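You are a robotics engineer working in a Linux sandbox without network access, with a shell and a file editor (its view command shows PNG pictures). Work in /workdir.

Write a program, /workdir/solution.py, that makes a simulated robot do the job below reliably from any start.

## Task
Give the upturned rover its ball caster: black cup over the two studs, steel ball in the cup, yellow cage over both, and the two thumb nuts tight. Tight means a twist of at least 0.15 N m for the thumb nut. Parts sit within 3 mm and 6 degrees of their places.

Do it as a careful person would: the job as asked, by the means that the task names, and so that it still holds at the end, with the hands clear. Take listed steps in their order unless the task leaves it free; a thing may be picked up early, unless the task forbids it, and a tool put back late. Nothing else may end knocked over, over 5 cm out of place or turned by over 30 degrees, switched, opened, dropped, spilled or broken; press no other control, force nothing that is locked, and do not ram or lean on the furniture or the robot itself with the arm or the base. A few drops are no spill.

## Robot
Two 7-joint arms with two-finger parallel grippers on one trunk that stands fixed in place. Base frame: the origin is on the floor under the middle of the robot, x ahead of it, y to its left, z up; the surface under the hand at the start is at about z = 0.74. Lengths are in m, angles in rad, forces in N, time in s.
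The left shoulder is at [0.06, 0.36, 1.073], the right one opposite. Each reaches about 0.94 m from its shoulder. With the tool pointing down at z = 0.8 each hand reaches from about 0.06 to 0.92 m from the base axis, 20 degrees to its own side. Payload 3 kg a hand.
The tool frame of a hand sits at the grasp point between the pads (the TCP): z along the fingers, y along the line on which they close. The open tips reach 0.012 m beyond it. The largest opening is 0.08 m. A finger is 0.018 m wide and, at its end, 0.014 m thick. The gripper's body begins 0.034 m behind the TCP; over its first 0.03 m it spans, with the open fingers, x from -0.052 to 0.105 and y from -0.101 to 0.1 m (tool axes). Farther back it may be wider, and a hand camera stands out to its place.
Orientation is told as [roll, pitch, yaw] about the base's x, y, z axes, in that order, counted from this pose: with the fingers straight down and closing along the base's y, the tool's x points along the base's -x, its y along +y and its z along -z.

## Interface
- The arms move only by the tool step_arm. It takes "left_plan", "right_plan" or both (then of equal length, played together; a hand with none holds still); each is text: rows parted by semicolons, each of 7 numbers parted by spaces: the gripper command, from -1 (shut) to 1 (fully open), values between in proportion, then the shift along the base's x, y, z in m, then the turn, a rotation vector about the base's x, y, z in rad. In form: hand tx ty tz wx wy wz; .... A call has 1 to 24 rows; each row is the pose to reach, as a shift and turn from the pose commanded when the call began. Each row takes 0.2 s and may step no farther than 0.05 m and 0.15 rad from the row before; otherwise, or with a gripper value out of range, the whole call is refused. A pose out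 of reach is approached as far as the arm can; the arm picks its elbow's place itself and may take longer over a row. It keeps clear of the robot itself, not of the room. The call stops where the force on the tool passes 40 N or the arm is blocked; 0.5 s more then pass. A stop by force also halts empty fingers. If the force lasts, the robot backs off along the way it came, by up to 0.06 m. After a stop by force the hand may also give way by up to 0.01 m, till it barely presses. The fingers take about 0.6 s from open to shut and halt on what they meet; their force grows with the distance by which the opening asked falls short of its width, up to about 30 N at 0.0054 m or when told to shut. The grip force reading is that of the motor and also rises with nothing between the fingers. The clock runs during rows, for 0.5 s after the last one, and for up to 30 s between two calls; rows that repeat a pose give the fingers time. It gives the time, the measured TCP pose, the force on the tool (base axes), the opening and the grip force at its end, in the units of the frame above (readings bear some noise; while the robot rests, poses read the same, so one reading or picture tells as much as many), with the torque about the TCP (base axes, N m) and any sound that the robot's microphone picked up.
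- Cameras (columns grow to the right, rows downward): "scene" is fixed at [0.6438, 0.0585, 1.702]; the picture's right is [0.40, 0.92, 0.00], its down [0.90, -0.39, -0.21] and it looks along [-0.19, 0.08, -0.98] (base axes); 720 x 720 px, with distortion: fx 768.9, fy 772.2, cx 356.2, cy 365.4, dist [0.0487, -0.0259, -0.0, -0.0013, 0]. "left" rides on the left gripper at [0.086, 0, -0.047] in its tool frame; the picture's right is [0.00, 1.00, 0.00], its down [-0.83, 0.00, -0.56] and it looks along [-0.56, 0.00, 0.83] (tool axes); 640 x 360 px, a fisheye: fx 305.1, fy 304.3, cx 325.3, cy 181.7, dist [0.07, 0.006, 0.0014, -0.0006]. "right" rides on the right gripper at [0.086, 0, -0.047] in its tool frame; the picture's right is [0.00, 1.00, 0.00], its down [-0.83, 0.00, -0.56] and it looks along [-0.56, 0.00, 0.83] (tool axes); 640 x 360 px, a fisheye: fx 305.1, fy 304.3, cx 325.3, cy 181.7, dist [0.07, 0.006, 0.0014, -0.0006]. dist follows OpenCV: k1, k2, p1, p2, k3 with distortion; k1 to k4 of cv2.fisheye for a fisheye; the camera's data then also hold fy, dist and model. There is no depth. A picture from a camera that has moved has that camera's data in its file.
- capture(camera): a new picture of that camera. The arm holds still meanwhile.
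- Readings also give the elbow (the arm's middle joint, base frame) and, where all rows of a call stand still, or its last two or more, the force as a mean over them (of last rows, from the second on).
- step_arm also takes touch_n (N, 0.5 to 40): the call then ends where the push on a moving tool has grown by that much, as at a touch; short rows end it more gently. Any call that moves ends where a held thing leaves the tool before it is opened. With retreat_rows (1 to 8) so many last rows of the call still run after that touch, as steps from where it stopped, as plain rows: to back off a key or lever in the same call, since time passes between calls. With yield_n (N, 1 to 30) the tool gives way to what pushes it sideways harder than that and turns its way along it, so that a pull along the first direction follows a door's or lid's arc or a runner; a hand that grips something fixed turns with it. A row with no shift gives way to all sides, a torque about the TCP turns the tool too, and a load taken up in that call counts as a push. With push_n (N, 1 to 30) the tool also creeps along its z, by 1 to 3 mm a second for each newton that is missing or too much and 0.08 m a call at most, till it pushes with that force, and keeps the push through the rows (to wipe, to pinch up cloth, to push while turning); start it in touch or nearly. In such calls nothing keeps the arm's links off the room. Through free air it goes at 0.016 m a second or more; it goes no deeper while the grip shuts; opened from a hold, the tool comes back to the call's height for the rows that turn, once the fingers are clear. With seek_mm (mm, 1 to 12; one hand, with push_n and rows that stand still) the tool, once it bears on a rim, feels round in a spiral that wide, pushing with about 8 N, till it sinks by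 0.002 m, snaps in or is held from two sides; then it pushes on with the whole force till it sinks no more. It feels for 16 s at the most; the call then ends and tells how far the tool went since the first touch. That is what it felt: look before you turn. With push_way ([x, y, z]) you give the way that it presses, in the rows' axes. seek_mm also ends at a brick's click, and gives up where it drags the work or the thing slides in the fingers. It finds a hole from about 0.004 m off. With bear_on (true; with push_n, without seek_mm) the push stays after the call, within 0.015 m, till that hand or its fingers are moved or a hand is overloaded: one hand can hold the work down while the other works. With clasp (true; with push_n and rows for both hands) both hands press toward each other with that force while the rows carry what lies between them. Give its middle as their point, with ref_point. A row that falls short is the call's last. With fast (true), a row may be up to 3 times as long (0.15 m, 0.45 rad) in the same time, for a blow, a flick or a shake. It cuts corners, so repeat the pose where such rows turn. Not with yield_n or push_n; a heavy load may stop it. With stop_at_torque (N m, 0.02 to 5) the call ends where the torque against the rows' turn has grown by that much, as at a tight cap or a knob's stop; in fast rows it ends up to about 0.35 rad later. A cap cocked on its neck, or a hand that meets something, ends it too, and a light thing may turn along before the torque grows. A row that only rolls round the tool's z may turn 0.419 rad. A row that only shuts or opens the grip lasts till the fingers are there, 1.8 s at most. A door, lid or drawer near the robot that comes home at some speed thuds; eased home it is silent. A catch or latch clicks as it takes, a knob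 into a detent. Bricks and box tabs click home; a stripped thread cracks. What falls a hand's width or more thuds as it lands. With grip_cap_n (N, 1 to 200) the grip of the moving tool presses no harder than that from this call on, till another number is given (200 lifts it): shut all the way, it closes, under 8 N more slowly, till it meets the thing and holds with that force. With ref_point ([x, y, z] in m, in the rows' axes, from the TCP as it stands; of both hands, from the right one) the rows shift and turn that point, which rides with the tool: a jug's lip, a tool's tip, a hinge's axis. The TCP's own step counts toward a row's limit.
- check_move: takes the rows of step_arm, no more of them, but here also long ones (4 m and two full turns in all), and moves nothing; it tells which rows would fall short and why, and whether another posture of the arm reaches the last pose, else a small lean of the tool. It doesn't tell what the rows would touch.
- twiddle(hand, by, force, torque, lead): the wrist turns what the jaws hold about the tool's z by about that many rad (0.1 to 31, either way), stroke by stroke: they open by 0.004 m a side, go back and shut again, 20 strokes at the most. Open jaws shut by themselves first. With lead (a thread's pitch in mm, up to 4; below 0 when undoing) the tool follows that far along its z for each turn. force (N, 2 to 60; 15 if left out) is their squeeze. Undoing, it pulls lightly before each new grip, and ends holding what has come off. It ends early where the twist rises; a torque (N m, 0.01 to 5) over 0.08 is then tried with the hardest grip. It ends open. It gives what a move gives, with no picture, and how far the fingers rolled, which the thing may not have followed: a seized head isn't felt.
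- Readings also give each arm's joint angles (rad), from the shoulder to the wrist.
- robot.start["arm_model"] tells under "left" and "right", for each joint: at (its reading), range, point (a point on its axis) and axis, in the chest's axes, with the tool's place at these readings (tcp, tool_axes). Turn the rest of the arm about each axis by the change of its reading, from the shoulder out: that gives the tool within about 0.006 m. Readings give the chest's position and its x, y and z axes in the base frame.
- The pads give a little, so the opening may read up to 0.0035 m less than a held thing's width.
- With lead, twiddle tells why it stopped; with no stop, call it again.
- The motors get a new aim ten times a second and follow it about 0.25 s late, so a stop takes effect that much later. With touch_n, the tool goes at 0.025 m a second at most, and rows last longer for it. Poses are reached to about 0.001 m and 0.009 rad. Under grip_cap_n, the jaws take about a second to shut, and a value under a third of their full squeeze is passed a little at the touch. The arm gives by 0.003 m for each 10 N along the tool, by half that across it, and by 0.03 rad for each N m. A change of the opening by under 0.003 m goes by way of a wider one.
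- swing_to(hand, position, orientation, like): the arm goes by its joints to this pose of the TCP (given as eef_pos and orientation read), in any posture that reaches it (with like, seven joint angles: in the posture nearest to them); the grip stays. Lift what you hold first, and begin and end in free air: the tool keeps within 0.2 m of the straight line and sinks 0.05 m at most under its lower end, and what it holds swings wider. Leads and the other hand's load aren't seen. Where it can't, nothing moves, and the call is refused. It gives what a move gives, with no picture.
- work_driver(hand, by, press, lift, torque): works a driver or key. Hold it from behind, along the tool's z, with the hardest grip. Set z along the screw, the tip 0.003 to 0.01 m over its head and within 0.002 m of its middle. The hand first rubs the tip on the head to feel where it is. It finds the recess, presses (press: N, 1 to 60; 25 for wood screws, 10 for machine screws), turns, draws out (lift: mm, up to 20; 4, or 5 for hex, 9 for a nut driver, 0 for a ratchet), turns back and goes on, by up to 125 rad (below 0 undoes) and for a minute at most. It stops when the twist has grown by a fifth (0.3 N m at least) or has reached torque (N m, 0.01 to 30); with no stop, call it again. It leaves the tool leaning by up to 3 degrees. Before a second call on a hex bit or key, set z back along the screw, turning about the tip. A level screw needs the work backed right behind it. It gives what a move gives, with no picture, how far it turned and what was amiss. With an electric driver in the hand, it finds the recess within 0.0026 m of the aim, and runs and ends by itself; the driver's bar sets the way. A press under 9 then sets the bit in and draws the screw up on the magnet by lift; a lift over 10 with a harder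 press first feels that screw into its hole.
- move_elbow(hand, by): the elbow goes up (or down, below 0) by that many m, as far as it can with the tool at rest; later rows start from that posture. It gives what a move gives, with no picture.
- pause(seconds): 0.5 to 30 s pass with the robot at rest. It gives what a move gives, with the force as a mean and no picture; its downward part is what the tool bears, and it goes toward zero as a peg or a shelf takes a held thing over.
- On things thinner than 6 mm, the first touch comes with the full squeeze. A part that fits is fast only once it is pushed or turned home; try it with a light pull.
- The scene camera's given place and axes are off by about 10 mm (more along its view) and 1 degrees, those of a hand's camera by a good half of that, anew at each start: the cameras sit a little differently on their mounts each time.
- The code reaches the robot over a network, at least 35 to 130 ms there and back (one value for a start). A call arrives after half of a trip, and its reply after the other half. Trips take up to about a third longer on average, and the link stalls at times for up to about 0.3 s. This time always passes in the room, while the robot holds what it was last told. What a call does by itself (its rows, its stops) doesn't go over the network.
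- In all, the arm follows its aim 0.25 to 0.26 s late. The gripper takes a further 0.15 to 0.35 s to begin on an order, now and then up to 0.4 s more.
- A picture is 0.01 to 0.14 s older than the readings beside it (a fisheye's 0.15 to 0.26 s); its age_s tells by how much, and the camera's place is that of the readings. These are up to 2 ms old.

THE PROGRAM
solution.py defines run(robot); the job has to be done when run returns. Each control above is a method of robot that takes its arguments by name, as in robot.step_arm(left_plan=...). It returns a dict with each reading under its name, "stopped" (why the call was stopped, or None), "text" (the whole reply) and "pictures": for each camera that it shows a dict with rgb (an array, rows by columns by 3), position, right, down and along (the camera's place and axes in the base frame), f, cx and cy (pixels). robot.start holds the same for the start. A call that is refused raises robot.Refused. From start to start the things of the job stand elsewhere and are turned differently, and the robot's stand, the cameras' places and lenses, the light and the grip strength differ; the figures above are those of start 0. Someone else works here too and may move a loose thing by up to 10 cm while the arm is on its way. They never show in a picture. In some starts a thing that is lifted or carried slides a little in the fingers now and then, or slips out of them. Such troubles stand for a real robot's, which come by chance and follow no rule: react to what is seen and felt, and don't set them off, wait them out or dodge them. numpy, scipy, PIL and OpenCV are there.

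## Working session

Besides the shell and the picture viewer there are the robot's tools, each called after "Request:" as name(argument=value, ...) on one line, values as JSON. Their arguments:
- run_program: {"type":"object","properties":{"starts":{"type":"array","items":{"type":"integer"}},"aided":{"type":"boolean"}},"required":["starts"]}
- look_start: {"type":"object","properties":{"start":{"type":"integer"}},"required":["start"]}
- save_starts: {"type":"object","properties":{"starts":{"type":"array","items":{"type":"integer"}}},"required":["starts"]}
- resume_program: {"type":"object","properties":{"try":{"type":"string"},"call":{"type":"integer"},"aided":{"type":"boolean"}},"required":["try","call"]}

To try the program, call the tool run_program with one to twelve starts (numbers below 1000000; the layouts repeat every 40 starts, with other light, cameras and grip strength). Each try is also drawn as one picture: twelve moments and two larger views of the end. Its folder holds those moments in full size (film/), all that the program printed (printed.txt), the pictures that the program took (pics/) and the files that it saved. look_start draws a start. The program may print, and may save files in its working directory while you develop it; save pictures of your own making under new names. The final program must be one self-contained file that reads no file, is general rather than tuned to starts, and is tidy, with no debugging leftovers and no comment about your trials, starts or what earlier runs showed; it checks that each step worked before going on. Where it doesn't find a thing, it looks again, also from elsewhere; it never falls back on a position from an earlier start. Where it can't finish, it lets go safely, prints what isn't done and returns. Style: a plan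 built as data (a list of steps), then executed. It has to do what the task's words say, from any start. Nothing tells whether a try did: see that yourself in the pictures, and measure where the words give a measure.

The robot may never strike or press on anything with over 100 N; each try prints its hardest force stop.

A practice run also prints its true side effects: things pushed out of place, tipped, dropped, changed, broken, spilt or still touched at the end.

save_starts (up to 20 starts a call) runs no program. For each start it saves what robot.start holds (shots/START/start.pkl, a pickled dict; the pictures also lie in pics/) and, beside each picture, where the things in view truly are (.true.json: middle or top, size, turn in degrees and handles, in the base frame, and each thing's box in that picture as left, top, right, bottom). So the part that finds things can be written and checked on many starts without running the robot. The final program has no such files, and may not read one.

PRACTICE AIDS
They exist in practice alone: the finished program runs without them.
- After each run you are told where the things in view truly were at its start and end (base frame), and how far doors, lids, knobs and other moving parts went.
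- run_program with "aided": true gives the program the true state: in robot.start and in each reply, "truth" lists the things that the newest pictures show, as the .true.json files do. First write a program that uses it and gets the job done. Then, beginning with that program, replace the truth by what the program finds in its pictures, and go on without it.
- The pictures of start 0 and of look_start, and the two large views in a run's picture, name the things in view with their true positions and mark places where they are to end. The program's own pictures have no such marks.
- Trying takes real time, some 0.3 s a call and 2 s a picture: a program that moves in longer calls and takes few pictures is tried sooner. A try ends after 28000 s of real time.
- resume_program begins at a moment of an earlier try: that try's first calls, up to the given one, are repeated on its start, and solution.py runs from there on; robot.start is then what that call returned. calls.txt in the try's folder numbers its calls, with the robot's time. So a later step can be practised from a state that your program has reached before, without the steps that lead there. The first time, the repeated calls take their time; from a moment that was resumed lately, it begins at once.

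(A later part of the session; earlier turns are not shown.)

```bash
cd /workdir; ls; wc -l dev/src/*.py dev/debug.py; cat dev/build.sh; cat dev/src/a_head.py dev/src/b_vision.py
```

```text
dev
pics
runs
shots
solution.py
start0
  201 dev/src/a_head.py
  281 dev/src/b_vision.py
  196 dev/src/c_find.py
  162 dev/src/d_hand.py
  148 dev/src/e_choose.py
  638 dev/src/f_job.py
   65 dev/debug.py
 1691 total
#!/bin/bash
cd /workdir
cat dev/src/*.py > solution.py
[ "$1" = final ] || cat dev/debug.py >> solution.py
python3 -c "import ast;ast.parse(open('solution.py').read())" && wc -l solution.py
"""Fit the ball caster to the upturned rover.

The cameras survey the table, models of the parts are fitted to the edges in close views,
and every approach is guarded by touch.  The job is a list of steps (see make_plan); each
step checks its own result and is tried again when it fails.
"""
import copy
from collections import namedtuple

import cv2
import numpy as np
from scipy.spatial.transform import Rotation

# ---------------------------------------------------------------- measures (m, rad, N)

TABLE_Z = 0.74
BOARD_HEIGHT = 0.005

# The rover's frame lies on its deck midway between the studs; x runs through both studs
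# and y toward the motors.
DECK_HEIGHT, DECK_THICKNESS = 0.050, 0.007
DECK_HALF_WIDTH, DECK_FRONT, DECK_BACK = 0.071, -0.0297, 0.1322
STUD_X, STUD_RADIUS, STUD_HEIGHT = 0.052, 0.0029, 0.024
MOTOR_X, MOTOR_Y, MOTOR_HALF_X, MOTOR_HALF_Y, MOTOR_HEIGHT = 0.046, 0.1043, 0.0209, 0.0202, 0.0215
WHEEL_X, WHEEL_HALF_WIDTH, WHEEL_RADIUS, WHEEL_TOP = 0.088, 0.010, 0.038, 0.045

# Cup, cage and nut have their frames in the middle of their undersides, the ball at its foot.
PLATE_HALF_LENGTH, PLATE_HALF_WIDTH, PLATE_THICKNESS = 0.0657, 0.0207, 0.0061
HOLE_RADIUS = 0.0036
Boss = namedtuple("Boss", "radius bore top")
BOSS = {"cup": Boss(0.0149, 0.0094, 0.024), "cage": Boss(0.0192, 0.0112, 0.036)}
NUT_RADIUS, NUT_BORE, NUT_HEIGHT = 0.0125, 0.0034, 0.013
BALL_RADIUS = 0.0125

SHOULDER = {"left": np.array([0.06, 0.36, 1.073]), "right": np.array([0.06, -0.36, 1.073])}
FULL_OPENING = 0.08
UP = np.array([0.0, 0.0, 1.0])


class Setback(Exception):
    """An action did not have the effect that it should have had."""


class Blocked(Setback):
    """A hand met something on its way to this pose."""

    def __init__(self, message, pose):
        super().__init__(message)
        self.pose = pose


# ---------------------------------------------------------------- geometry

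def rotation(vector):
    return Rotation.from_rotvec(vector).as_matrix()


def rotation_vector(matrix):
    return Rotation.from_matrix(matrix).as_rotvec()


def heading(angle):
    return np.stack([np.cos(angle), np.sin(angle), np.zeros_like(angle)], axis=-1)


def bearing(vector):
    return float(np.arctan2(vector[1], vector[0]))


def wrap(angle, period=2 * np.pi):
    return (angle + period / 2) % period - period / 2


def at_height(point, z):
    return np.array([point[0], point[1], z])


def flat_distance(a, b):
    return float(np.hypot(a[0] - b[0], a[1] - b[1]))


class Pose:
    """A frame: its origin and, as columns, its axes."""

    def __init__(self, origin, axes=None):
        self.origin = np.array(origin, float)
        self.axes = np.eye(3) if axes is None else axes

    @staticmethod
    def turned(origin, yaw, lean=0.0):
        """A frame turned about the vertical and then leant about its own y."""
        return Pose(origin, rotation(yaw * UP) @ rotation([0.0, lean, 0.0]))

    def __matmul__(self, other):
        return Pose(self.to_world(other.origin), self.axes @ other.axes)

    def inverse(self):
        return Pose(-self.axes.T @ self.origin, self.axes.T)

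    def to_world(self, points):
        return np.asarray(points) @ self.axes.T + self.origin

    def to_local(self, points):
        return (np.asarray(points) - self.origin) @ self.axes

    def nudged(self, change):
        """The frame shifted by change[:3] and turned by change[3:], in its own axes."""
        return self @ Pose(change[:3], rotation(change[3:]))

    def shifted(self, shift):
        return Pose(self.origin + shift, self.axes)

    @property
    def yaw(self):
        return bearing(self.axes[:, 0])

    @property
    def slant(self):
        return float(np.arccos(np.clip(self.axes[2, 2], -1.0, 1.0)))


# ---------------------------------------------------------------- shapes

Solid = namedtuple("Solid", "x y half_x half_y bottom top is_round")


def box(x, y, half_x, half_y, bottom, top):
    return Solid(x, y, half_x, half_y, bottom, top, False)


def cylinder(x, y, radius, bottom, top):
    return Solid(x, y, radius, radius, bottom, top, True)


def sideways_distance(solid, x, y):
    """How far points lie outside the solid as seen from above (below 0: inside)."""
    if solid.is_round:
        return np.hypot(x - solid.x, y - solid.y) - solid.half_x
    return np.maximum(abs(x - solid.x) - solid.half_x, abs(y - solid.y) - solid.half_y)


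def solid_points(solid, spacing):
    """A lattice of points that fills a box or covers a cylinder's side."""
    spans = [(solid.x - solid.half_x, solid.x + solid.half_x),
             (solid.y - solid.half_y, solid.y + solid.half_y), (solid.bottom, solid.top)]
    ticks = [np.linspace(low, high, int((high - low) / spacing) + 2) for low, high in spans]
    if solid.is_round:
        rim = solid.half_x * heading(np.arange(16) * np.pi / 8) + (solid.x, solid.y, 0.0)
        return np.concatenate([rim + z * UP for z in ticks[2]])
    return np.stack(np.meshgrid(*ticks), axis=-1).reshape(-1, 3)


DECK = box(0.0, (DECK_FRONT + DECK_BACK) / 2, DECK_HALF_WIDTH, (DECK_BACK - DECK_FRONT) / 2,
           -DECK_THICKNESS, 0.0)
STUDS = [cylinder(side * STUD_X, 0.0, STUD_RADIUS, 0.0, STUD_HEIGHT) for side in (-1, 1)]
MOTORS = [box(side * MOTOR_X, MOTOR_Y, MOTOR_HALF_X, MOTOR_HALF_Y, 0.0, MOTOR_HEIGHT)
          for side in (-1, 1)]
WHEELS = [box(side * WHEEL_X, MOTOR_Y, WHEEL_HALF_WIDTH, WHEEL_RADIUS,
              WHEEL_TOP - 2 * WHEEL_RADIUS, WHEEL_TOP) for side in (-1, 1)]
PLATE = box(0.0, 0.0, PLATE_HALF_LENGTH, PLATE_HALF_WIDTH, 0.0, PLATE_THICKNESS)
SOLIDS = {
    "rover": [DECK, *STUDS, *MOTORS, *WHEELS],
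    "cup": [PLATE, cylinder(0.0, 0.0, BOSS["cup"].radius, PLATE_THICKNESS, BOSS["cup"].top)],
    "cage": [PLATE, cylinder(0.0, 0.0, BOSS["cage"].radius, PLATE_THICKNESS, BOSS["cage"].top)],
    "nut": [cylinder(0.0, 0.0, NUT_RADIUS, 0.0, NUT_HEIGHT)],
    "ball": [cylinder(0.0, 0.0, BALL_RADIUS, 0.0, 2 * BALL_RADIUS)],
}

# A hand's frame is at its grasp point; with the fingers down, z is up, the fingers close
# along y and the camera is on the side of -x.  The palm is a cross of body and camera mount.
PALM = [box(0.0, 0.0, 0.03, 0.101, 0.034, 0.064), box(-0.0265, 0.0, 0.0785, 0.027, 0.034, 0.064)]


def finger_solids(opening):
    return [box(0.0, side * (opening + thickness) / 2, 0.009, thickness / 2, bottom, top)
            for side in (-1, 1)
            for thickness, bottom, top in ((0.016, -0.012, 0.006), (0.024, 0.006, 0.034))]


class Thing:
    """The rover or a part, where it is believed to be."""

    def __init__(self, kind, pose):
        self.kind = kind
        self.pose = pose

    @property
    def position(self):
        return self.pose.origin

    def distance(self, points, with_space_below=False):
        """How far points lie outside the thing, or outside it and all that it covers."""
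        x, y, z = np.moveaxis(self.pose.to_local(points), -1, 0)
        distances = []
        for solid in SOLIDS[self.kind]:
            above = z - solid.top
            upright = above if with_space_below else np.maximum(above, solid.bottom - z)
            distances.append(np.maximum(sideways_distance(solid, x, y), upright))
        return np.min(distances, axis=0)


# ---------------------------------------------------------------- pictures

class Mount:
    """How a camera really sits, as a nudge from where it is said to sit."""

    def __init__(self):
        self.error = np.zeros(6)
        self.calibrated = False


class Grid:
    """Square cells over the table; rows run along x and columns along y."""

    def __init__(self, low, high, step):
        self.low, self.step = np.array(low[:2]), step
        ticks = [np.arange(low[axis], high[axis] + step / 2, step) for axis in (0, 1)]
        self.x, self.y = np.meshgrid(*ticks, indexing="ij")

    @staticmethod
    def around(centre, radius, step):
        return Grid(centre - radius, centre + radius, step)

    def points(self, z):
        return np.stack([self.x, self.y, np.full_like(self.x, z)], axis=-1)

    def read(self, values, points):
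        cells = np.rint((points[..., :2] - self.low) / self.step).astype(int)
        cells = np.clip(cells, 0, np.array(self.x.shape) - 1)
        return values[cells[..., 0], cells[..., 1]]

    def disc(self, radius):
        size = 2 * int(round(radius / self.step)) + 1
        return cv2.getStructuringElement(cv2.MORPH_ELLIPSE, (size, size))


class View:
    """A picture and the camera that took it."""

    def __init__(self, picture, mount):
        self.rgb = np.asarray(picture["rgb"], np.float32)
        self.lens = picture
        self.mount = mount
        self.stated_pose = Pose(picture["position"], np.column_stack(
            [picture["right"], picture["down"], picture["along"]]))
        self.usable = np.zeros(self.rgb.shape[:2], np.uint8)
        self.usable[3:-3, 3:-3] = 1

    @property
    def pose(self):
        return self.stated_pose.nudged(self.mount.error)

    def project(self, points, pose=None):
        x, y, z = np.moveaxis((pose or self.pose).to_local(points), -1, 0)
        off_axis = np.hypot(x, y) + 1e-12
        angle = np.arctan2(off_axis, z)
        k = self.lens["dist"]
        if self.lens["model"] == "fisheye":
            angle = np.minimum(angle, 1.5)
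            radius = angle * np.polyval([k[3], k[2], k[1], k[0], 1.0], angle ** 2)
        else:
            slope = np.tan(np.minimum(angle, 0.9))
            radius = slope * np.polyval([k[4], k[1], k[0], 1.0], slope ** 2)
        return np.stack([self.lens["cx"] + self.lens["f"] * radius * x / off_axis,
                         self.lens["cy"] + self.lens["fy"] * radius * y / off_axis], axis=-1)

    def colours(self, pixels):
        pixels = pixels.astype(np.float32)
        return cv2.remap(self.rgb, pixels[..., 0], pixels[..., 1], cv2.INTER_CUBIC,
                         borderMode=cv2.BORDER_REPLICATE).clip(0, 255)

    def shows(self, pixels):
        cells = np.clip(np.rint(pixels).astype(int), 0, np.array(self.usable.shape[::-1]) - 1)
        return self.usable[cells[..., 1], cells[..., 0]] > 0

    def without(self, pose, solids):
        """The same view, less the part of the picture that these solids cover."""
        view = copy.copy(self)
        view.usable = self.usable.copy()
        for solid in solids:
            pixels = self.project(pose.to_world(solid_points(solid, 0.02)))
            hull = cv2.convexHull(np.rint(pixels).astype(np.int32))
            cv2.fillConvexPoly(view.usable, hull, 0)
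            cv2.polylines(view.usable, [hull], True, 0, 5 if self.mount.calibrated else 40)
        return view

    def from_above(self, grid, z):
        """The picture laid onto a level grid, and which cells it shows."""
        pixels = self.project(grid.points(z))
        return self.colours(pixels), self.shows(pixels)


# ---------------------------------------------------------------- outlines

# An outline runs anticlockwise as the camera sees it.  Its cue weighs red, green and blue so
# that the inside exceeds the outside; with no cue any contrast will do.
Outline = namedtuple("Outline", "points tangents cues")
BLUE, YELLOW = np.array([-1.0, -0.3, 0.3]), np.array([0.6, 0.4, -1.0])
DARK, ANY = np.array([-0.15, -0.25, -0.6]), np.zeros(3)
EDGE_SPACING = 0.002


def outline(points, tangents, cue):
    return Outline(points, np.broadcast_to(tangents, points.shape),
                   np.broadcast_to(cue, points.shape))


def line(start, end, cue, trim):
    start, end = np.array(start), np.array(end)
    length = np.linalg.norm(end - start)
    tangent = (end - start) / length
    along = np.linspace(trim, length - trim, max(2, int((length - 2 * trim) / EDGE_SPACING)))
    return outline(start + along[:, None] * tangent, tangent, cue)


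def arc(centre, radius, cue, start=0.0, end=2 * np.pi):
    count = max(2, int((end - start) * max(radius / EDGE_SPACING * 1.3, 3.0)))
    angles = start + (np.arange(count) + 0.5) / count * (end - start)
    return outline(centre + radius * heading(angles), heading(angles + np.pi / 2), cue)


def box_outlines(solid, eye, cue, trim, with_creases=False):
    """The box's silhouette and, if asked for, the top edges of the sides that face the eye."""
    signs = np.array([(1, -1), (1, 1), (-1, 1), (-1, -1)])
    corners = signs * (solid.half_x, solid.half_y) + (solid.x, solid.y)
    outlines = []
    for side, (start, end) in enumerate(zip(corners, np.roll(corners, -1, axis=0))):
        facing = (eye[:2] - start) @ heading(side * np.pi / 2)[:2] / (eye[2] - solid.top)
        z = solid.bottom if facing > 0 else solid.top
        outlines.append(line([*start, z], [*end, z], cue, trim))
        if with_creases and facing > 0.6:
            outlines.append(line([*start, solid.top], [*end, solid.top], ANY, trim))
    return outlines


def cylinder_outlines(solid, eye, cue, trim):
    """The far rim, the two flanks and the near foot."""
    foot, top = (np.array([solid.x, solid.y, z]) for z in (solid.bottom, solid.top))
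    radius, toward, span = solid.half_x, bearing(eye - foot), flat_distance(eye, foot)
    if span <= radius:
        return [arc(top, radius, cue)]
    half = np.arccos(radius / span)
    right, left = radius * heading(toward + half), radius * heading(toward - half)
    return [arc(top, radius, cue, toward + half, toward - half + 2 * np.pi),
            line(foot + right, top + right, cue, trim), line(top + left, foot + left, cue, trim),
            arc(foot, radius, cue, toward - half, toward + half)]


def ball_outline(eye):
    centre = BALL_RADIUS * UP
    span = np.linalg.norm(eye - centre)
    toward = (eye - centre) / span
    across = np.cross(toward, [1.0, 1.0, 0.0])
    across /= np.linalg.norm(across)
    axes = np.array([across, np.cross(toward, across), toward])
    rise = BALL_RADIUS ** 2 / span
    rim = arc(rise * UP, np.sqrt(BALL_RADIUS ** 2 - rise ** 2), ANY)
    return outline(centre + rim.points @ axes, rim.tangents @ axes, ANY)


def outlines_of(kind, eye):
    """The edges of a thing as seen from the eye, all in the thing's own frame."""
    if kind == "rover":
        parts = box_outlines(DECK, eye, BLUE, 0.004)
        for stud in STUDS:
            parts += cylinder_outlines(stud, eye, ANY, 0.002)[1:3]
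        for motor in MOTORS:
            parts += box_outlines(motor, eye, ANY, 0.008)
    elif kind == "nut":
        parts = cylinder_outlines(SOLIDS[kind][0], eye, YELLOW, 0.002)
        parts.append(arc(NUT_HEIGHT * UP, NUT_BORE, -YELLOW + 2 * DARK))
    elif kind == "ball":
        parts = [ball_outline(eye)]
    else:
        cue = DARK if kind == "cup" else YELLOW
        parts = box_outlines(PLATE, eye, cue, 0.003, with_creases=True)
        parts += cylinder_outlines(SOLIDS[kind][1], eye, ANY, 0.002)[:3]
        parts.append(arc(BOSS[kind].top * UP, BOSS[kind].bore, ANY))
        parts += [arc(np.array([stud.x, 0.0, PLATE_THICKNESS]), HOLE_RADIUS, ANY)
                  for stud in STUDS]
    return Outline(*(np.concatenate(column) for column in zip(*parts)))


# ---------------------------------------------------------------- fitting models to edges

Edges = namedtuple("Edges", "view points pixels normals expected")
Fit = namedtuple("Fit", "pose support")
FAINTEST_EDGE = 0.05

# How far a fit may expect to move a thing along and about its own axes.
HELD_STILL = 1e-6
LEVEL = np.array([0.02, 0.02, HELD_STILL, HELD_STILL, HELD_STILL, 0.2])
UPRIGHT = np.array([0.02, 0.02, 0.002, HELD_STILL, HELD_STILL, 0.2])
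FREE = np.array([0.01, 0.01, 0.005, 0.02, 0.02, 0.2])
MOUNT_SPREAD = np.array([0.006, 0.006, 0.006, 0.012, 0.012, 0.012])


def in_sight(points, eye, things):
    """Which points are hidden from the eye by none of the things."""
    steps = np.geomspace(0.002, 0.14, 36)
    rays = (eye - points) / np.linalg.norm(eye - points, axis=1, keepdims=True)
    path = points[:, None] + steps[:, None] * rays[:, None]
    seen = np.ones(len(points), bool)
    for thing in things:
        seen &= (thing.distance(path) > 0.02 * steps - 0.0004).all(axis=1)
    return seen


def find_edges(thing, view, others, reach):
    """The strongest edge within reach (pixels) across each visible point of the outlines."""
    eye = view.pose.origin
    model = outlines_of(thing.kind, thing.pose.to_local(eye))
    points = thing.pose.to_world(model.points)
    pixels = view.project(points)
    tangents = view.project(thing.pose.to_world(model.points + 1e-4 * model.tangents)) - pixels
    stride = np.linalg.norm(tangents, axis=1, keepdims=True) + 1e-12
    tangents /= stride
    normals = np.column_stack([-tangents[:, 1], tangents[:, 0]])
    cued = model.cues.any(axis=1)
    in_the_way = others if thing.kind == "ball" else [thing, *others]
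    visible = view.shows(pixels) & in_sight(points, eye, in_the_way) & (stride[:, 0] > 0.03)
    if reach > 3 and cued.any():
        visible &= cued

    offsets = np.arange(-reach - 1.0, reach + 1.1, 0.25)
    across = pixels[:, None] + offsets[:, None] * normals[:, None]
    profiles = np.mean([view.colours(across + side * tangents[:, None]) for side in (-1, 0, 1)], 0)
    steps = profiles[:, :-6] - profiles[:, 6:]
    offsets = offsets[3:-3]
    strength = np.where(cued[:, None], (steps * model.cues[:, None]).sum(axis=2),
                        np.sqrt((steps ** 2).mean(axis=2)))
    strength /= profiles.mean(axis=(1, 2))[:, None] + 30.0

    rows = np.arange(len(points))
    best = np.clip(strength.argmax(axis=1), 1, len(offsets) - 2)
    before, peak, after = (strength[rows, best + k] for k in (-1, 0, 1))
    found = visible & (peak > FAINTEST_EDGE) & (peak >= before) & (peak >= after)
    offset = offsets[best] + 0.125 * (before - after) / np.minimum(before - 2 * peak + after, -1e-9)
    return Edges(view, model.points[found], (pixels + offset[:, None] * normals)[found],
                 normals[found], int(visible.sum()))


def fit(thing, views, spread, others=(), reaches=(9, 6, 3, 2, 2), apparent=None):
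    """Move a thing's model onto the edges in the views, and tell how much of it is there.

    Given where the thing appears to be in each view, their common mount is corrected too.
    """
    mount, calibrate = views[0].mount, apparent is not None
    others = [other for other in others if flat_distance(other.position, thing.position) < 0.25]
    spread = np.concatenate([spread, MOUNT_SPREAD]) if calibrate else spread
    state = np.concatenate([np.zeros(6), mount.error]) if calibrate else np.zeros(6)

    def misfit(state):
        pose = thing.pose.nudged(state[:6])
        gaps = []
        for seen in edges:
            camera = seen.view.stated_pose.nudged(state[6:]) if calibrate else None
            pixels = seen.view.project(pose.to_world(seen.points), camera)
            gaps.append(((pixels - seen.pixels) * seen.normals).sum(axis=1))
        return np.concatenate(gaps)

    for reach in reaches:
        guesses, apparent = apparent or [thing.pose.nudged(state[:6])] * len(views), None
        edges = [find_edges(Thing(thing.kind, guess), view, others, reach)
                 for guess, view in zip(guesses, views)]
        gaps = misfit(state)
        slopes = np.column_stack([(misfit(state + nudge) - gaps) / 1e-6
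                                  for nudge in 1e-6 * np.eye(len(state))])
        change = np.zeros_like(state)
        for scale in np.geomspace(reach, max(0.6, reach / 5), 8):
            weighted = slopes.T / (1 + ((gaps + slopes @ change) / scale) ** 2)
            change = -np.linalg.solve(weighted @ slopes + np.diag(spread ** -2.0),
                                      weighted @ gaps + state / spread ** 2)
        state = state + change
        if calibrate:
            mount.error = state[6:]

    agreeing = np.split(abs(misfit(state)) < 1.0, np.cumsum([len(seen.points) for seen in edges]))
    support = min(hits.sum() / max(seen.expected, 12) for hits, seen in zip(agreeing, edges))
    return Fit(thing.pose.nudged(state[:6]), float(support))
```

```bash
cd /workdir; cat dev/src/c_find.py dev/src/d_hand.py
```

```text
# ---------------------------------------------------------------- finding things

Sighting = namedtuple("Sighting", "score pose")
Pattern = namedtuple("Pattern", "height step radius period least_score")
PATTERNS = {
    "rover": Pattern(DECK_HEIGHT, 0.004, 0.19, 2 * np.pi, 0.5),
    "cup": Pattern(0.008, 0.0025, 0.09, np.pi, 0.55),
    "cage": Pattern(0.008, 0.0025, 0.09, np.pi, 0.55),
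    "nut": Pattern(0.010, 0.0015, 0.03, None, 0.65),
    "ball": Pattern(0.015, 0.0015, 0.03, None, 0.25),
}
LEAST_SUPPORT = {"rover": 0.4, "cup": 0.4, "cage": 0.4, "nut": 0.35, "ball": 0.25}


def ramp(values, low, high):
    return np.clip((values - low) / (high - low), 0.0, 1.0)


def blurred(image, grid, width):
    return cv2.GaussianBlur(image, (0, 0), width / grid.step)


def shades(view, grid, z):
    """The view from above as logarithms, 0 for the colour of the bare table."""
    colours, shown = view.from_above(grid, z)
    pixels = np.log(view.rgb[::4, ::4].reshape(-1, 3) + 12.0)
    plain = pixels[np.ptp(pixels, axis=1) < 0.3]
    brightness = plain.mean(axis=1)
    table = np.median(plain[brightness >= np.median(brightness)], axis=0)
    return np.log(colours + 12.0) - table, shown


def tints(shade):
    """How surely each cell is blue, yellow or dark."""
    red, green, blue = np.moveaxis(shade, -1, 0)
    return {"blue": ramp(blue - np.maximum(red, green), 0.15, 0.4),
            "yellow": ramp(np.minimum(red, green) - blue, 0.3, 0.6),
            "dark": ramp(-shade.max(axis=-1), 0.35, 0.75)}


def contrast(shade, grid):
    """The change of shade over 2 mm at each cell."""
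    smooth = blurred(shade, grid, 0.0008)
    slopes = np.gradient(smooth, grid.step, axis=(0, 1))
    return 0.002 * np.sqrt((slopes[0] ** 2 + slopes[1] ** 2).mean(axis=-1))


def template(kind, x, y):
    """Weights by tint that add up to about 1 on the thing and to 0 on an even ground."""
    def mean_of(region):
        return region / region.sum()

    def band(solid, inner, outer):
        distance = sideways_distance(solid, x, y)
        return (inner < distance) & (distance < outer)

    if kind == "rover":
        motors, wheels = (np.any([band(solid, -1, -0.002) for solid in solids], axis=0)
                          for solids in (MOTORS, WHEELS))
        deck = band(DECK, -1, -0.002) & ~motors & (y > PLATE_HALF_WIDTH + 0.005)
        around = band(DECK, 0.004, 0.02)
        return {"blue": mean_of(deck) - 0.4 * mean_of(motors) - 0.6 * mean_of(around),
                "dark": 0.25 * (mean_of(wheels) - mean_of(motors))}
    solid = SOLIDS[kind][0]
    if kind == "nut":
        around = mean_of(band(solid, 0.005, 0.013))
        return {"yellow": mean_of(band(solid, -0.008, -0.001)) - 1.5 * around, "blue": -around}
    inside = band(solid, -1, -0.002) & (np.hypot(x, y) > BOSS[kind].radius)
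    ends = abs(x) > PLATE_HALF_LENGTH
    around = band(solid, 0.003, 0.013)
    weights = mean_of(inside) - 0.6 * mean_of(around & ~ends) - 0.4 * mean_of(around & ends)
    return {"dark" if kind == "cup" else "yellow": weights}


def template_scores(kind, shade, shown, grid):
    """For each cell, the best match of the thing's template and the yaw that gives it."""
    pattern = PATTERNS[kind]
    layers = {name: np.where(shown, layer, 0.3).astype(np.float32)
              for name, layer in tints(shade).items()}
    half = int(pattern.radius / grid.step)
    x, y = np.mgrid[-half:half + 1, -half:half + 1] * grid.step
    yaws = np.arange(0.0, pattern.period, np.pi / 40) if pattern.period else np.zeros(1)
    scores = []
    for yaw in yaws:
        weights = template(kind, x * np.cos(yaw) + y * np.sin(yaw),
                           y * np.cos(yaw) - x * np.sin(yaw))
        scores.append(sum(cv2.filter2D(layers[name], -1, kernel.astype(np.float32))
                          for name, kernel in weights.items()))
    return np.max(scores, axis=0), yaws[np.argmax(scores, axis=0)]


def ball_scores(shade, shown, grid):
    """The ball is a small, cool glint among reflections, on a calm and light ground."""
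    half = int(PATTERNS["ball"].radius / grid.step)
    radius = np.hypot(*np.mgrid[-half:half + 1, -half:half + 1]) * grid.step

    def mean(image, inner, outer):
        ring = ((inner <= radius) & (radius < outer)).astype(np.float32)
        return cv2.filter2D(image.astype(np.float32), -1, ring / ring.sum())

    red, green, blue = np.moveaxis(shade, -1, 0)
    busy = ramp(contrast(shade, grid), 0.05, 0.15)
    painted = ramp(np.maximum(abs(red - green), red - blue), 0.2, 0.4)
    cool = blurred(blue + 0.7 * (blue - red), grid, 0.0015)
    ground = cv2.medianBlur(np.uint8(100 + 50 * cool.clip(-2, 3)), 2 * half + 1) / 50.0 - 2
    glint = cv2.dilate(cool, grid.disc(0.009)) - ground
    score = (ramp(glint, 0.15, 0.65) * mean(busy, 0.0, 0.011)
             - 1.5 * mean(np.maximum(busy, painted), 0.017, 0.022)
             - 1.5 * mean(painted, 0.0, 0.011) - ramp(-ground, 0.55, 1.0))
    return np.where(mean(shown, 0.0, 0.02) > 0.98, score, 0.0), np.zeros_like(score)


def sightings(kind, view, low, high):
    """Where a thing of this kind seems to stand between two corners of the table, best first."""
    pattern = PATTERNS[kind]
    grid = Grid(low - pattern.radius, high + pattern.radius, pattern.step)
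    shade, shown = shades(view, grid, TABLE_Z + pattern.height)
    if kind == "ball":
        scores, yaws = ball_scores(shade, shown, grid)
    else:
        scores, yaws = template_scores(kind, shade, shown, grid)
    scores[(grid.x < low[0]) | (grid.x > high[0]) | (grid.y < low[1]) | (grid.y > high[1])] = 0.0
    z = TABLE_Z + (DECK_HEIGHT if kind == "rover" else BOARD_HEIGHT / 2)
    found = []
    while scores.max() > pattern.least_score and len(found) < 6:
        cell = np.unravel_index(scores.argmax(), scores.shape)
        span = np.hypot(grid.x - grid.x[cell], grid.y - grid.y[cell])
        weights = np.maximum(scores - 0.9 * scores[cell], 0.0) * (span < 0.01)
        centre = [np.average(grid.x, weights=weights), np.average(grid.y, weights=weights), z]
        found.append(Sighting(float(scores[cell]), Pose.turned(centre, yaws[cell])))
        scores[span < 0.75 * pattern.radius] = 0.0
    return found


def recognise(thing, view, radius, others, spread=UPRIGHT):
    """The pose of a thing within the radius of where it is believed to be, if it shows there."""
    period = PATTERNS[thing.kind].period
    found = sightings(thing.kind, view, thing.position - radius, thing.position + radius)
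    found.sort(key=lambda seen: 2 * flat_distance(seen.pose.origin, thing.position) - seen.score)
    for sighting in unclaimed(found, thing.kind, others)[:3]:
        turn = wrap(sighting.pose.yaw - thing.pose.yaw, period) if period else 0.0
        guess = Thing(thing.kind, Pose.turned(sighting.pose.origin, thing.pose.yaw + turn))
        result = fit(guess, [view], spread, others)
        if result.support >= LEAST_SUPPORT[thing.kind]:
            return result.pose
    return None


def unclaimed(found, kind, things):
    """The sightings that are not of some thing which is known already."""
    return [sighting for sighting in found
            if all(flat_distance(sighting.pose.origin, thing.position) > 0.018
                   for thing in things if thing.kind == kind)]


def table_edge(roughness, shown, grid, things):
    """How far each cell lies inside the table's near edge: the last long line before the things."""
    nearest = min((thing.position for thing in things), key=lambda position: position[0])
    across = grid.y[0] - nearest[1]
    slopes = np.linspace(-0.15, 0.15, 31)[:, None]
    roughness = cv2.dilate(roughness, grid.disc(grid.step))
    for x in np.arange(nearest[0] - 0.008, nearest[0] - 0.16, -grid.step):
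        lines = np.stack(np.broadcast_arrays(x + slopes * across, grid.y[0]), axis=-1)
        seen = grid.read(shown, lines)
        shares = (seen & (grid.read(roughness, lines) > 0.035)).sum(axis=1) / seen.sum(1).clip(150)
        if shares.max() > 0.75:
            return grid.x - x - slopes[shares.argmax()] * (grid.y - nearest[1])
    return grid.x - nearest[0] + 0.015


class Ground:
    """What one view tells about the table between the known things."""

    LOW_CLUTTER, BULKY_CLUTTER = 0.012, 0.043

    def __init__(self, view, centre, things):
        self.grid = grid = Grid.around(centre, 0.36, 0.002)
        shade, in_picture = shades(view, grid, TABLE_Z + BOARD_HEIGHT)
        for thing in things:
            view = view.without(thing.pose, SOLIDS[thing.kind])
        shown = view.from_above(grid, TABLE_Z + BOARD_HEIGHT)[1]
        roughness = contrast(shade, grid)
        odd = (np.ptp(shade, axis=-1) > 0.5) | (shade.max(axis=-1) < -0.75)
        rough = np.uint8(shown & ((roughness > 0.07) | odd) | ~in_picture)
        bulky = cv2.morphologyEx(rough, cv2.MORPH_CLOSE, grid.disc(0.012))
        bulky = cv2.morphologyEx(bulky, cv2.MORPH_OPEN, grid.disc(0.02))
        self.heights = TABLE_Z + np.maximum(self.LOW_CLUTTER * rough, self.BULKY_CLUTTER * bulky)
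        self.inland = table_edge(roughness, shown, grid, things)
        bare = np.uint8(shown & (rough == 0) & (bulky == 0) & (self.inland > 0))
        self.room = cv2.distanceTransform(bare, cv2.DIST_L2, 5) * grid.step

    def under(self, points):
        """Which of the points may be inside something."""
        return points[..., 2] < self.grid.read(self.heights, points)


# ---------------------------------------------------------------- moving a hand

ROW_SHIFT, ROW_TURN, ROW_ROLL, MOST_ROWS = 0.035, 0.14, 0.4, 20
TRAVEL_Z = 0.88
SHUT = 0.0

# The wrist lies this far up the tool and off its axis, and the arm holds it this far at most.
WRIST_HEIGHT, WRIST_OFFSET, ARM_LENGTH = 0.22, 0.088, 0.718
LEAST_SPARE_REACH = 0.008
WRIST_MIDDLE, WRIST_RANGE = 0.8, 2.6
CAMERA_PLACE, CAMERA_TILT = np.array([-0.086, 0.0, 0.047]), 0.594


class Hand:
    """One arm with its gripper and camera."""

    def __init__(self, robot, name):
        self.robot, self.name = robot, name
        self.side = 1 if name == "left" else -1
        self.readings = robot.start
        self.aim = self.pose
        self.opening = FULL_OPENING
        self.mount = Mount()
        self.held = None
        self.grip = None
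        self.picked_at = None

    def reading(self, key):
        return self.readings[f"{self.name}_{key}"]

    @property
    def pose(self):
        return Pose(self.reading("eef_pos"),
                    Rotation.from_euler("xyz", self.reading("orientation")).as_matrix())

    @property
    def width(self):
        return self.reading("grip_width")

    def outward(self, point):
        return bearing(point - SHOULDER[self.name])

    def spare_reach(self, points, up=UP):
        """How much farther the arm could stretch with its grasp point at these points."""
        span = points + WRIST_HEIGHT * up - SHOULDER[self.name]
        along = span @ up
        across = np.linalg.norm(span - np.multiply.outer(along, up), axis=-1)
        return ARM_LENGTH - np.hypot(across - WRIST_OFFSET, along)

    def wrist_turn(self, pose):
        """How far the last joint is from the middle of its range."""
        return wrap(pose.yaw - self.outward(pose.origin) + self.side * WRIST_MIDDLE)

    def reaches(self, pose, sweep=0.0):
        return (self.spare_reach(pose.origin, pose.axes[:, 2]) > LEAST_SPARE_REACH
                and abs(self.wrist_turn(pose)) + sweep < WRIST_RANGE)

    def within_reach(self, pose, spare):
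        """The pose, drawn toward the shoulder as far as needed."""
        lack = max(0.0, spare - self.spare_reach(pose.origin, pose.axes[:, 2]))
        return pose.shifted(-lack * heading(self.outward(pose.origin)))

    def path(self, goal, row_shift, row_turn):
        """Poses from the present aim to the goal, turning the way that the wrist can."""
        ends = []
        for pose in (self.aim, goal):
            yaw = self.outward(pose.origin) - self.side * WRIST_MIDDLE + self.wrist_turn(pose)
            ends.append(np.array([*pose.origin, yaw,
                                  *rotation_vector(rotation(-yaw * UP) @ pose.axes)]))
        change = ends[1] - ends[0]
        count = int(max(np.linalg.norm(change[:3]) / row_shift,
                        (abs(change[3]) + np.linalg.norm(change[4:])) / row_turn)) + 1
        return [self.within_reach(Pose(way[:3], rotation(way[3] * UP) @ rotation(way[4:])), 0.004)
                for way in np.linspace(*ends, count + 1)[1:]]

    def play(self, rows, **options):
        """Run rows of (opening, pose) and tell why they were stopped, if they were."""
        numbers = [[2 * opening / FULL_OPENING - 1, *(pose.origin - self.aim.origin),
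                    *rotation_vector(pose.axes @ self.aim.axes.T)] for opening, pose in rows]
        plan = ";".join(" ".join(f"{number:.5f}" for number in row) for row in numbers)
        self.readings = self.robot.step_arm(**{f"{self.name}_plan": plan}, **options)
        self.opening, self.aim = rows[-1]
        if self.readings["stopped"]:
            self.aim = self.pose
        return self.readings["stopped"]

    def follow(self, goal, row_shift=ROW_SHIFT, row_turn=ROW_TURN, **options):
        rows = [(self.opening, pose) for pose in self.path(goal, row_shift, row_turn)]
        for first in range(0, len(rows), MOST_ROWS):
            stopped = self.play(rows[first:first + MOST_ROWS], **options)
            if stopped:
                return stopped
        return None

    def misses(self, goal, shift, turn):
        return (np.linalg.norm(self.pose.origin - goal.origin) > shift
                or np.linalg.norm(rotation_vector(self.pose.axes @ goal.axes.T)) > turn)

    def move(self, goal):
        """Go through free air."""
        for _ in range(3):
            stopped = self.follow(goal)
            if stopped:
                raise Setback(f"the {self.name} hand was stopped: {stopped}")
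            if not self.misses(goal, 0.006, 0.05):
                return
            self.settle()
            if not self.misses(goal, 0.006, 0.05):
                return
            self.aim = self.pose
        raise Setback(f"the {self.name} hand does not get to its goal")

    def feel(self, goal, force=4.0):
        """Go slowly, and tell whether a touch ended the move."""
        return bool(self.follow(goal, row_shift=0.005, touch_n=force))

    def settle(self):
        self.readings = self.robot.pause(seconds=0.5)
        self.aim = self.aim.nudged(0.5 * np.concatenate(
            [self.aim.to_local(self.pose.origin),
             rotation_vector(self.aim.axes.T @ self.pose.axes)]))

    def home_in(self, goal):
        """Trim the hand's pose onto a goal that is close by."""
        for _ in range(4):
            self.settle()
            if not self.misses(goal, 0.0006, 0.008):
                return
            self.move(goal)

    def rise(self):
        if self.aim.origin[2] < TRAVEL_Z - 0.02:
            self.move(Pose(at_height(self.aim.origin, TRAVEL_Z), self.aim.axes))

    def travel(self, goal):
        self.rise()
        if self.misses(goal, 0.002, 0.02):
            self.move(goal)

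    def set_opening(self, opening):
        self.play([(opening, self.aim)])

    def look(self):
        self.settle()
        picture = self.robot.capture(camera=self.name)["pictures"][self.name]
        return View(picture, self.mount).without(self.pose, finger_solids(self.width))

    def vantage(self, point, height, turn=0.0, leans=(0.4, 0.2, 0.0)):
        """A pose that has the point in mid-picture, from as nearly above as the arm allows."""
        yaw = self.outward(point) + turn
        for lean in leans:
            eye = point + height * (UP - np.tan(CAMERA_TILT - lean - 0.08) * heading(yaw))
            pose = Pose.turned(eye, yaw, lean) @ Pose(-CAMERA_PLACE)
            pose = Pose(at_height(pose.origin, max(pose.origin[2], TRAVEL_Z)), pose.axes)
            if self.spare_reach(pose.origin, pose.axes[:, 2]) > 0.02:
                break
        return self.within_reach(pose, 0.02)

    def park(self):
        self.travel(Pose([0.38, 0.42 * self.side, 1.08]))
```

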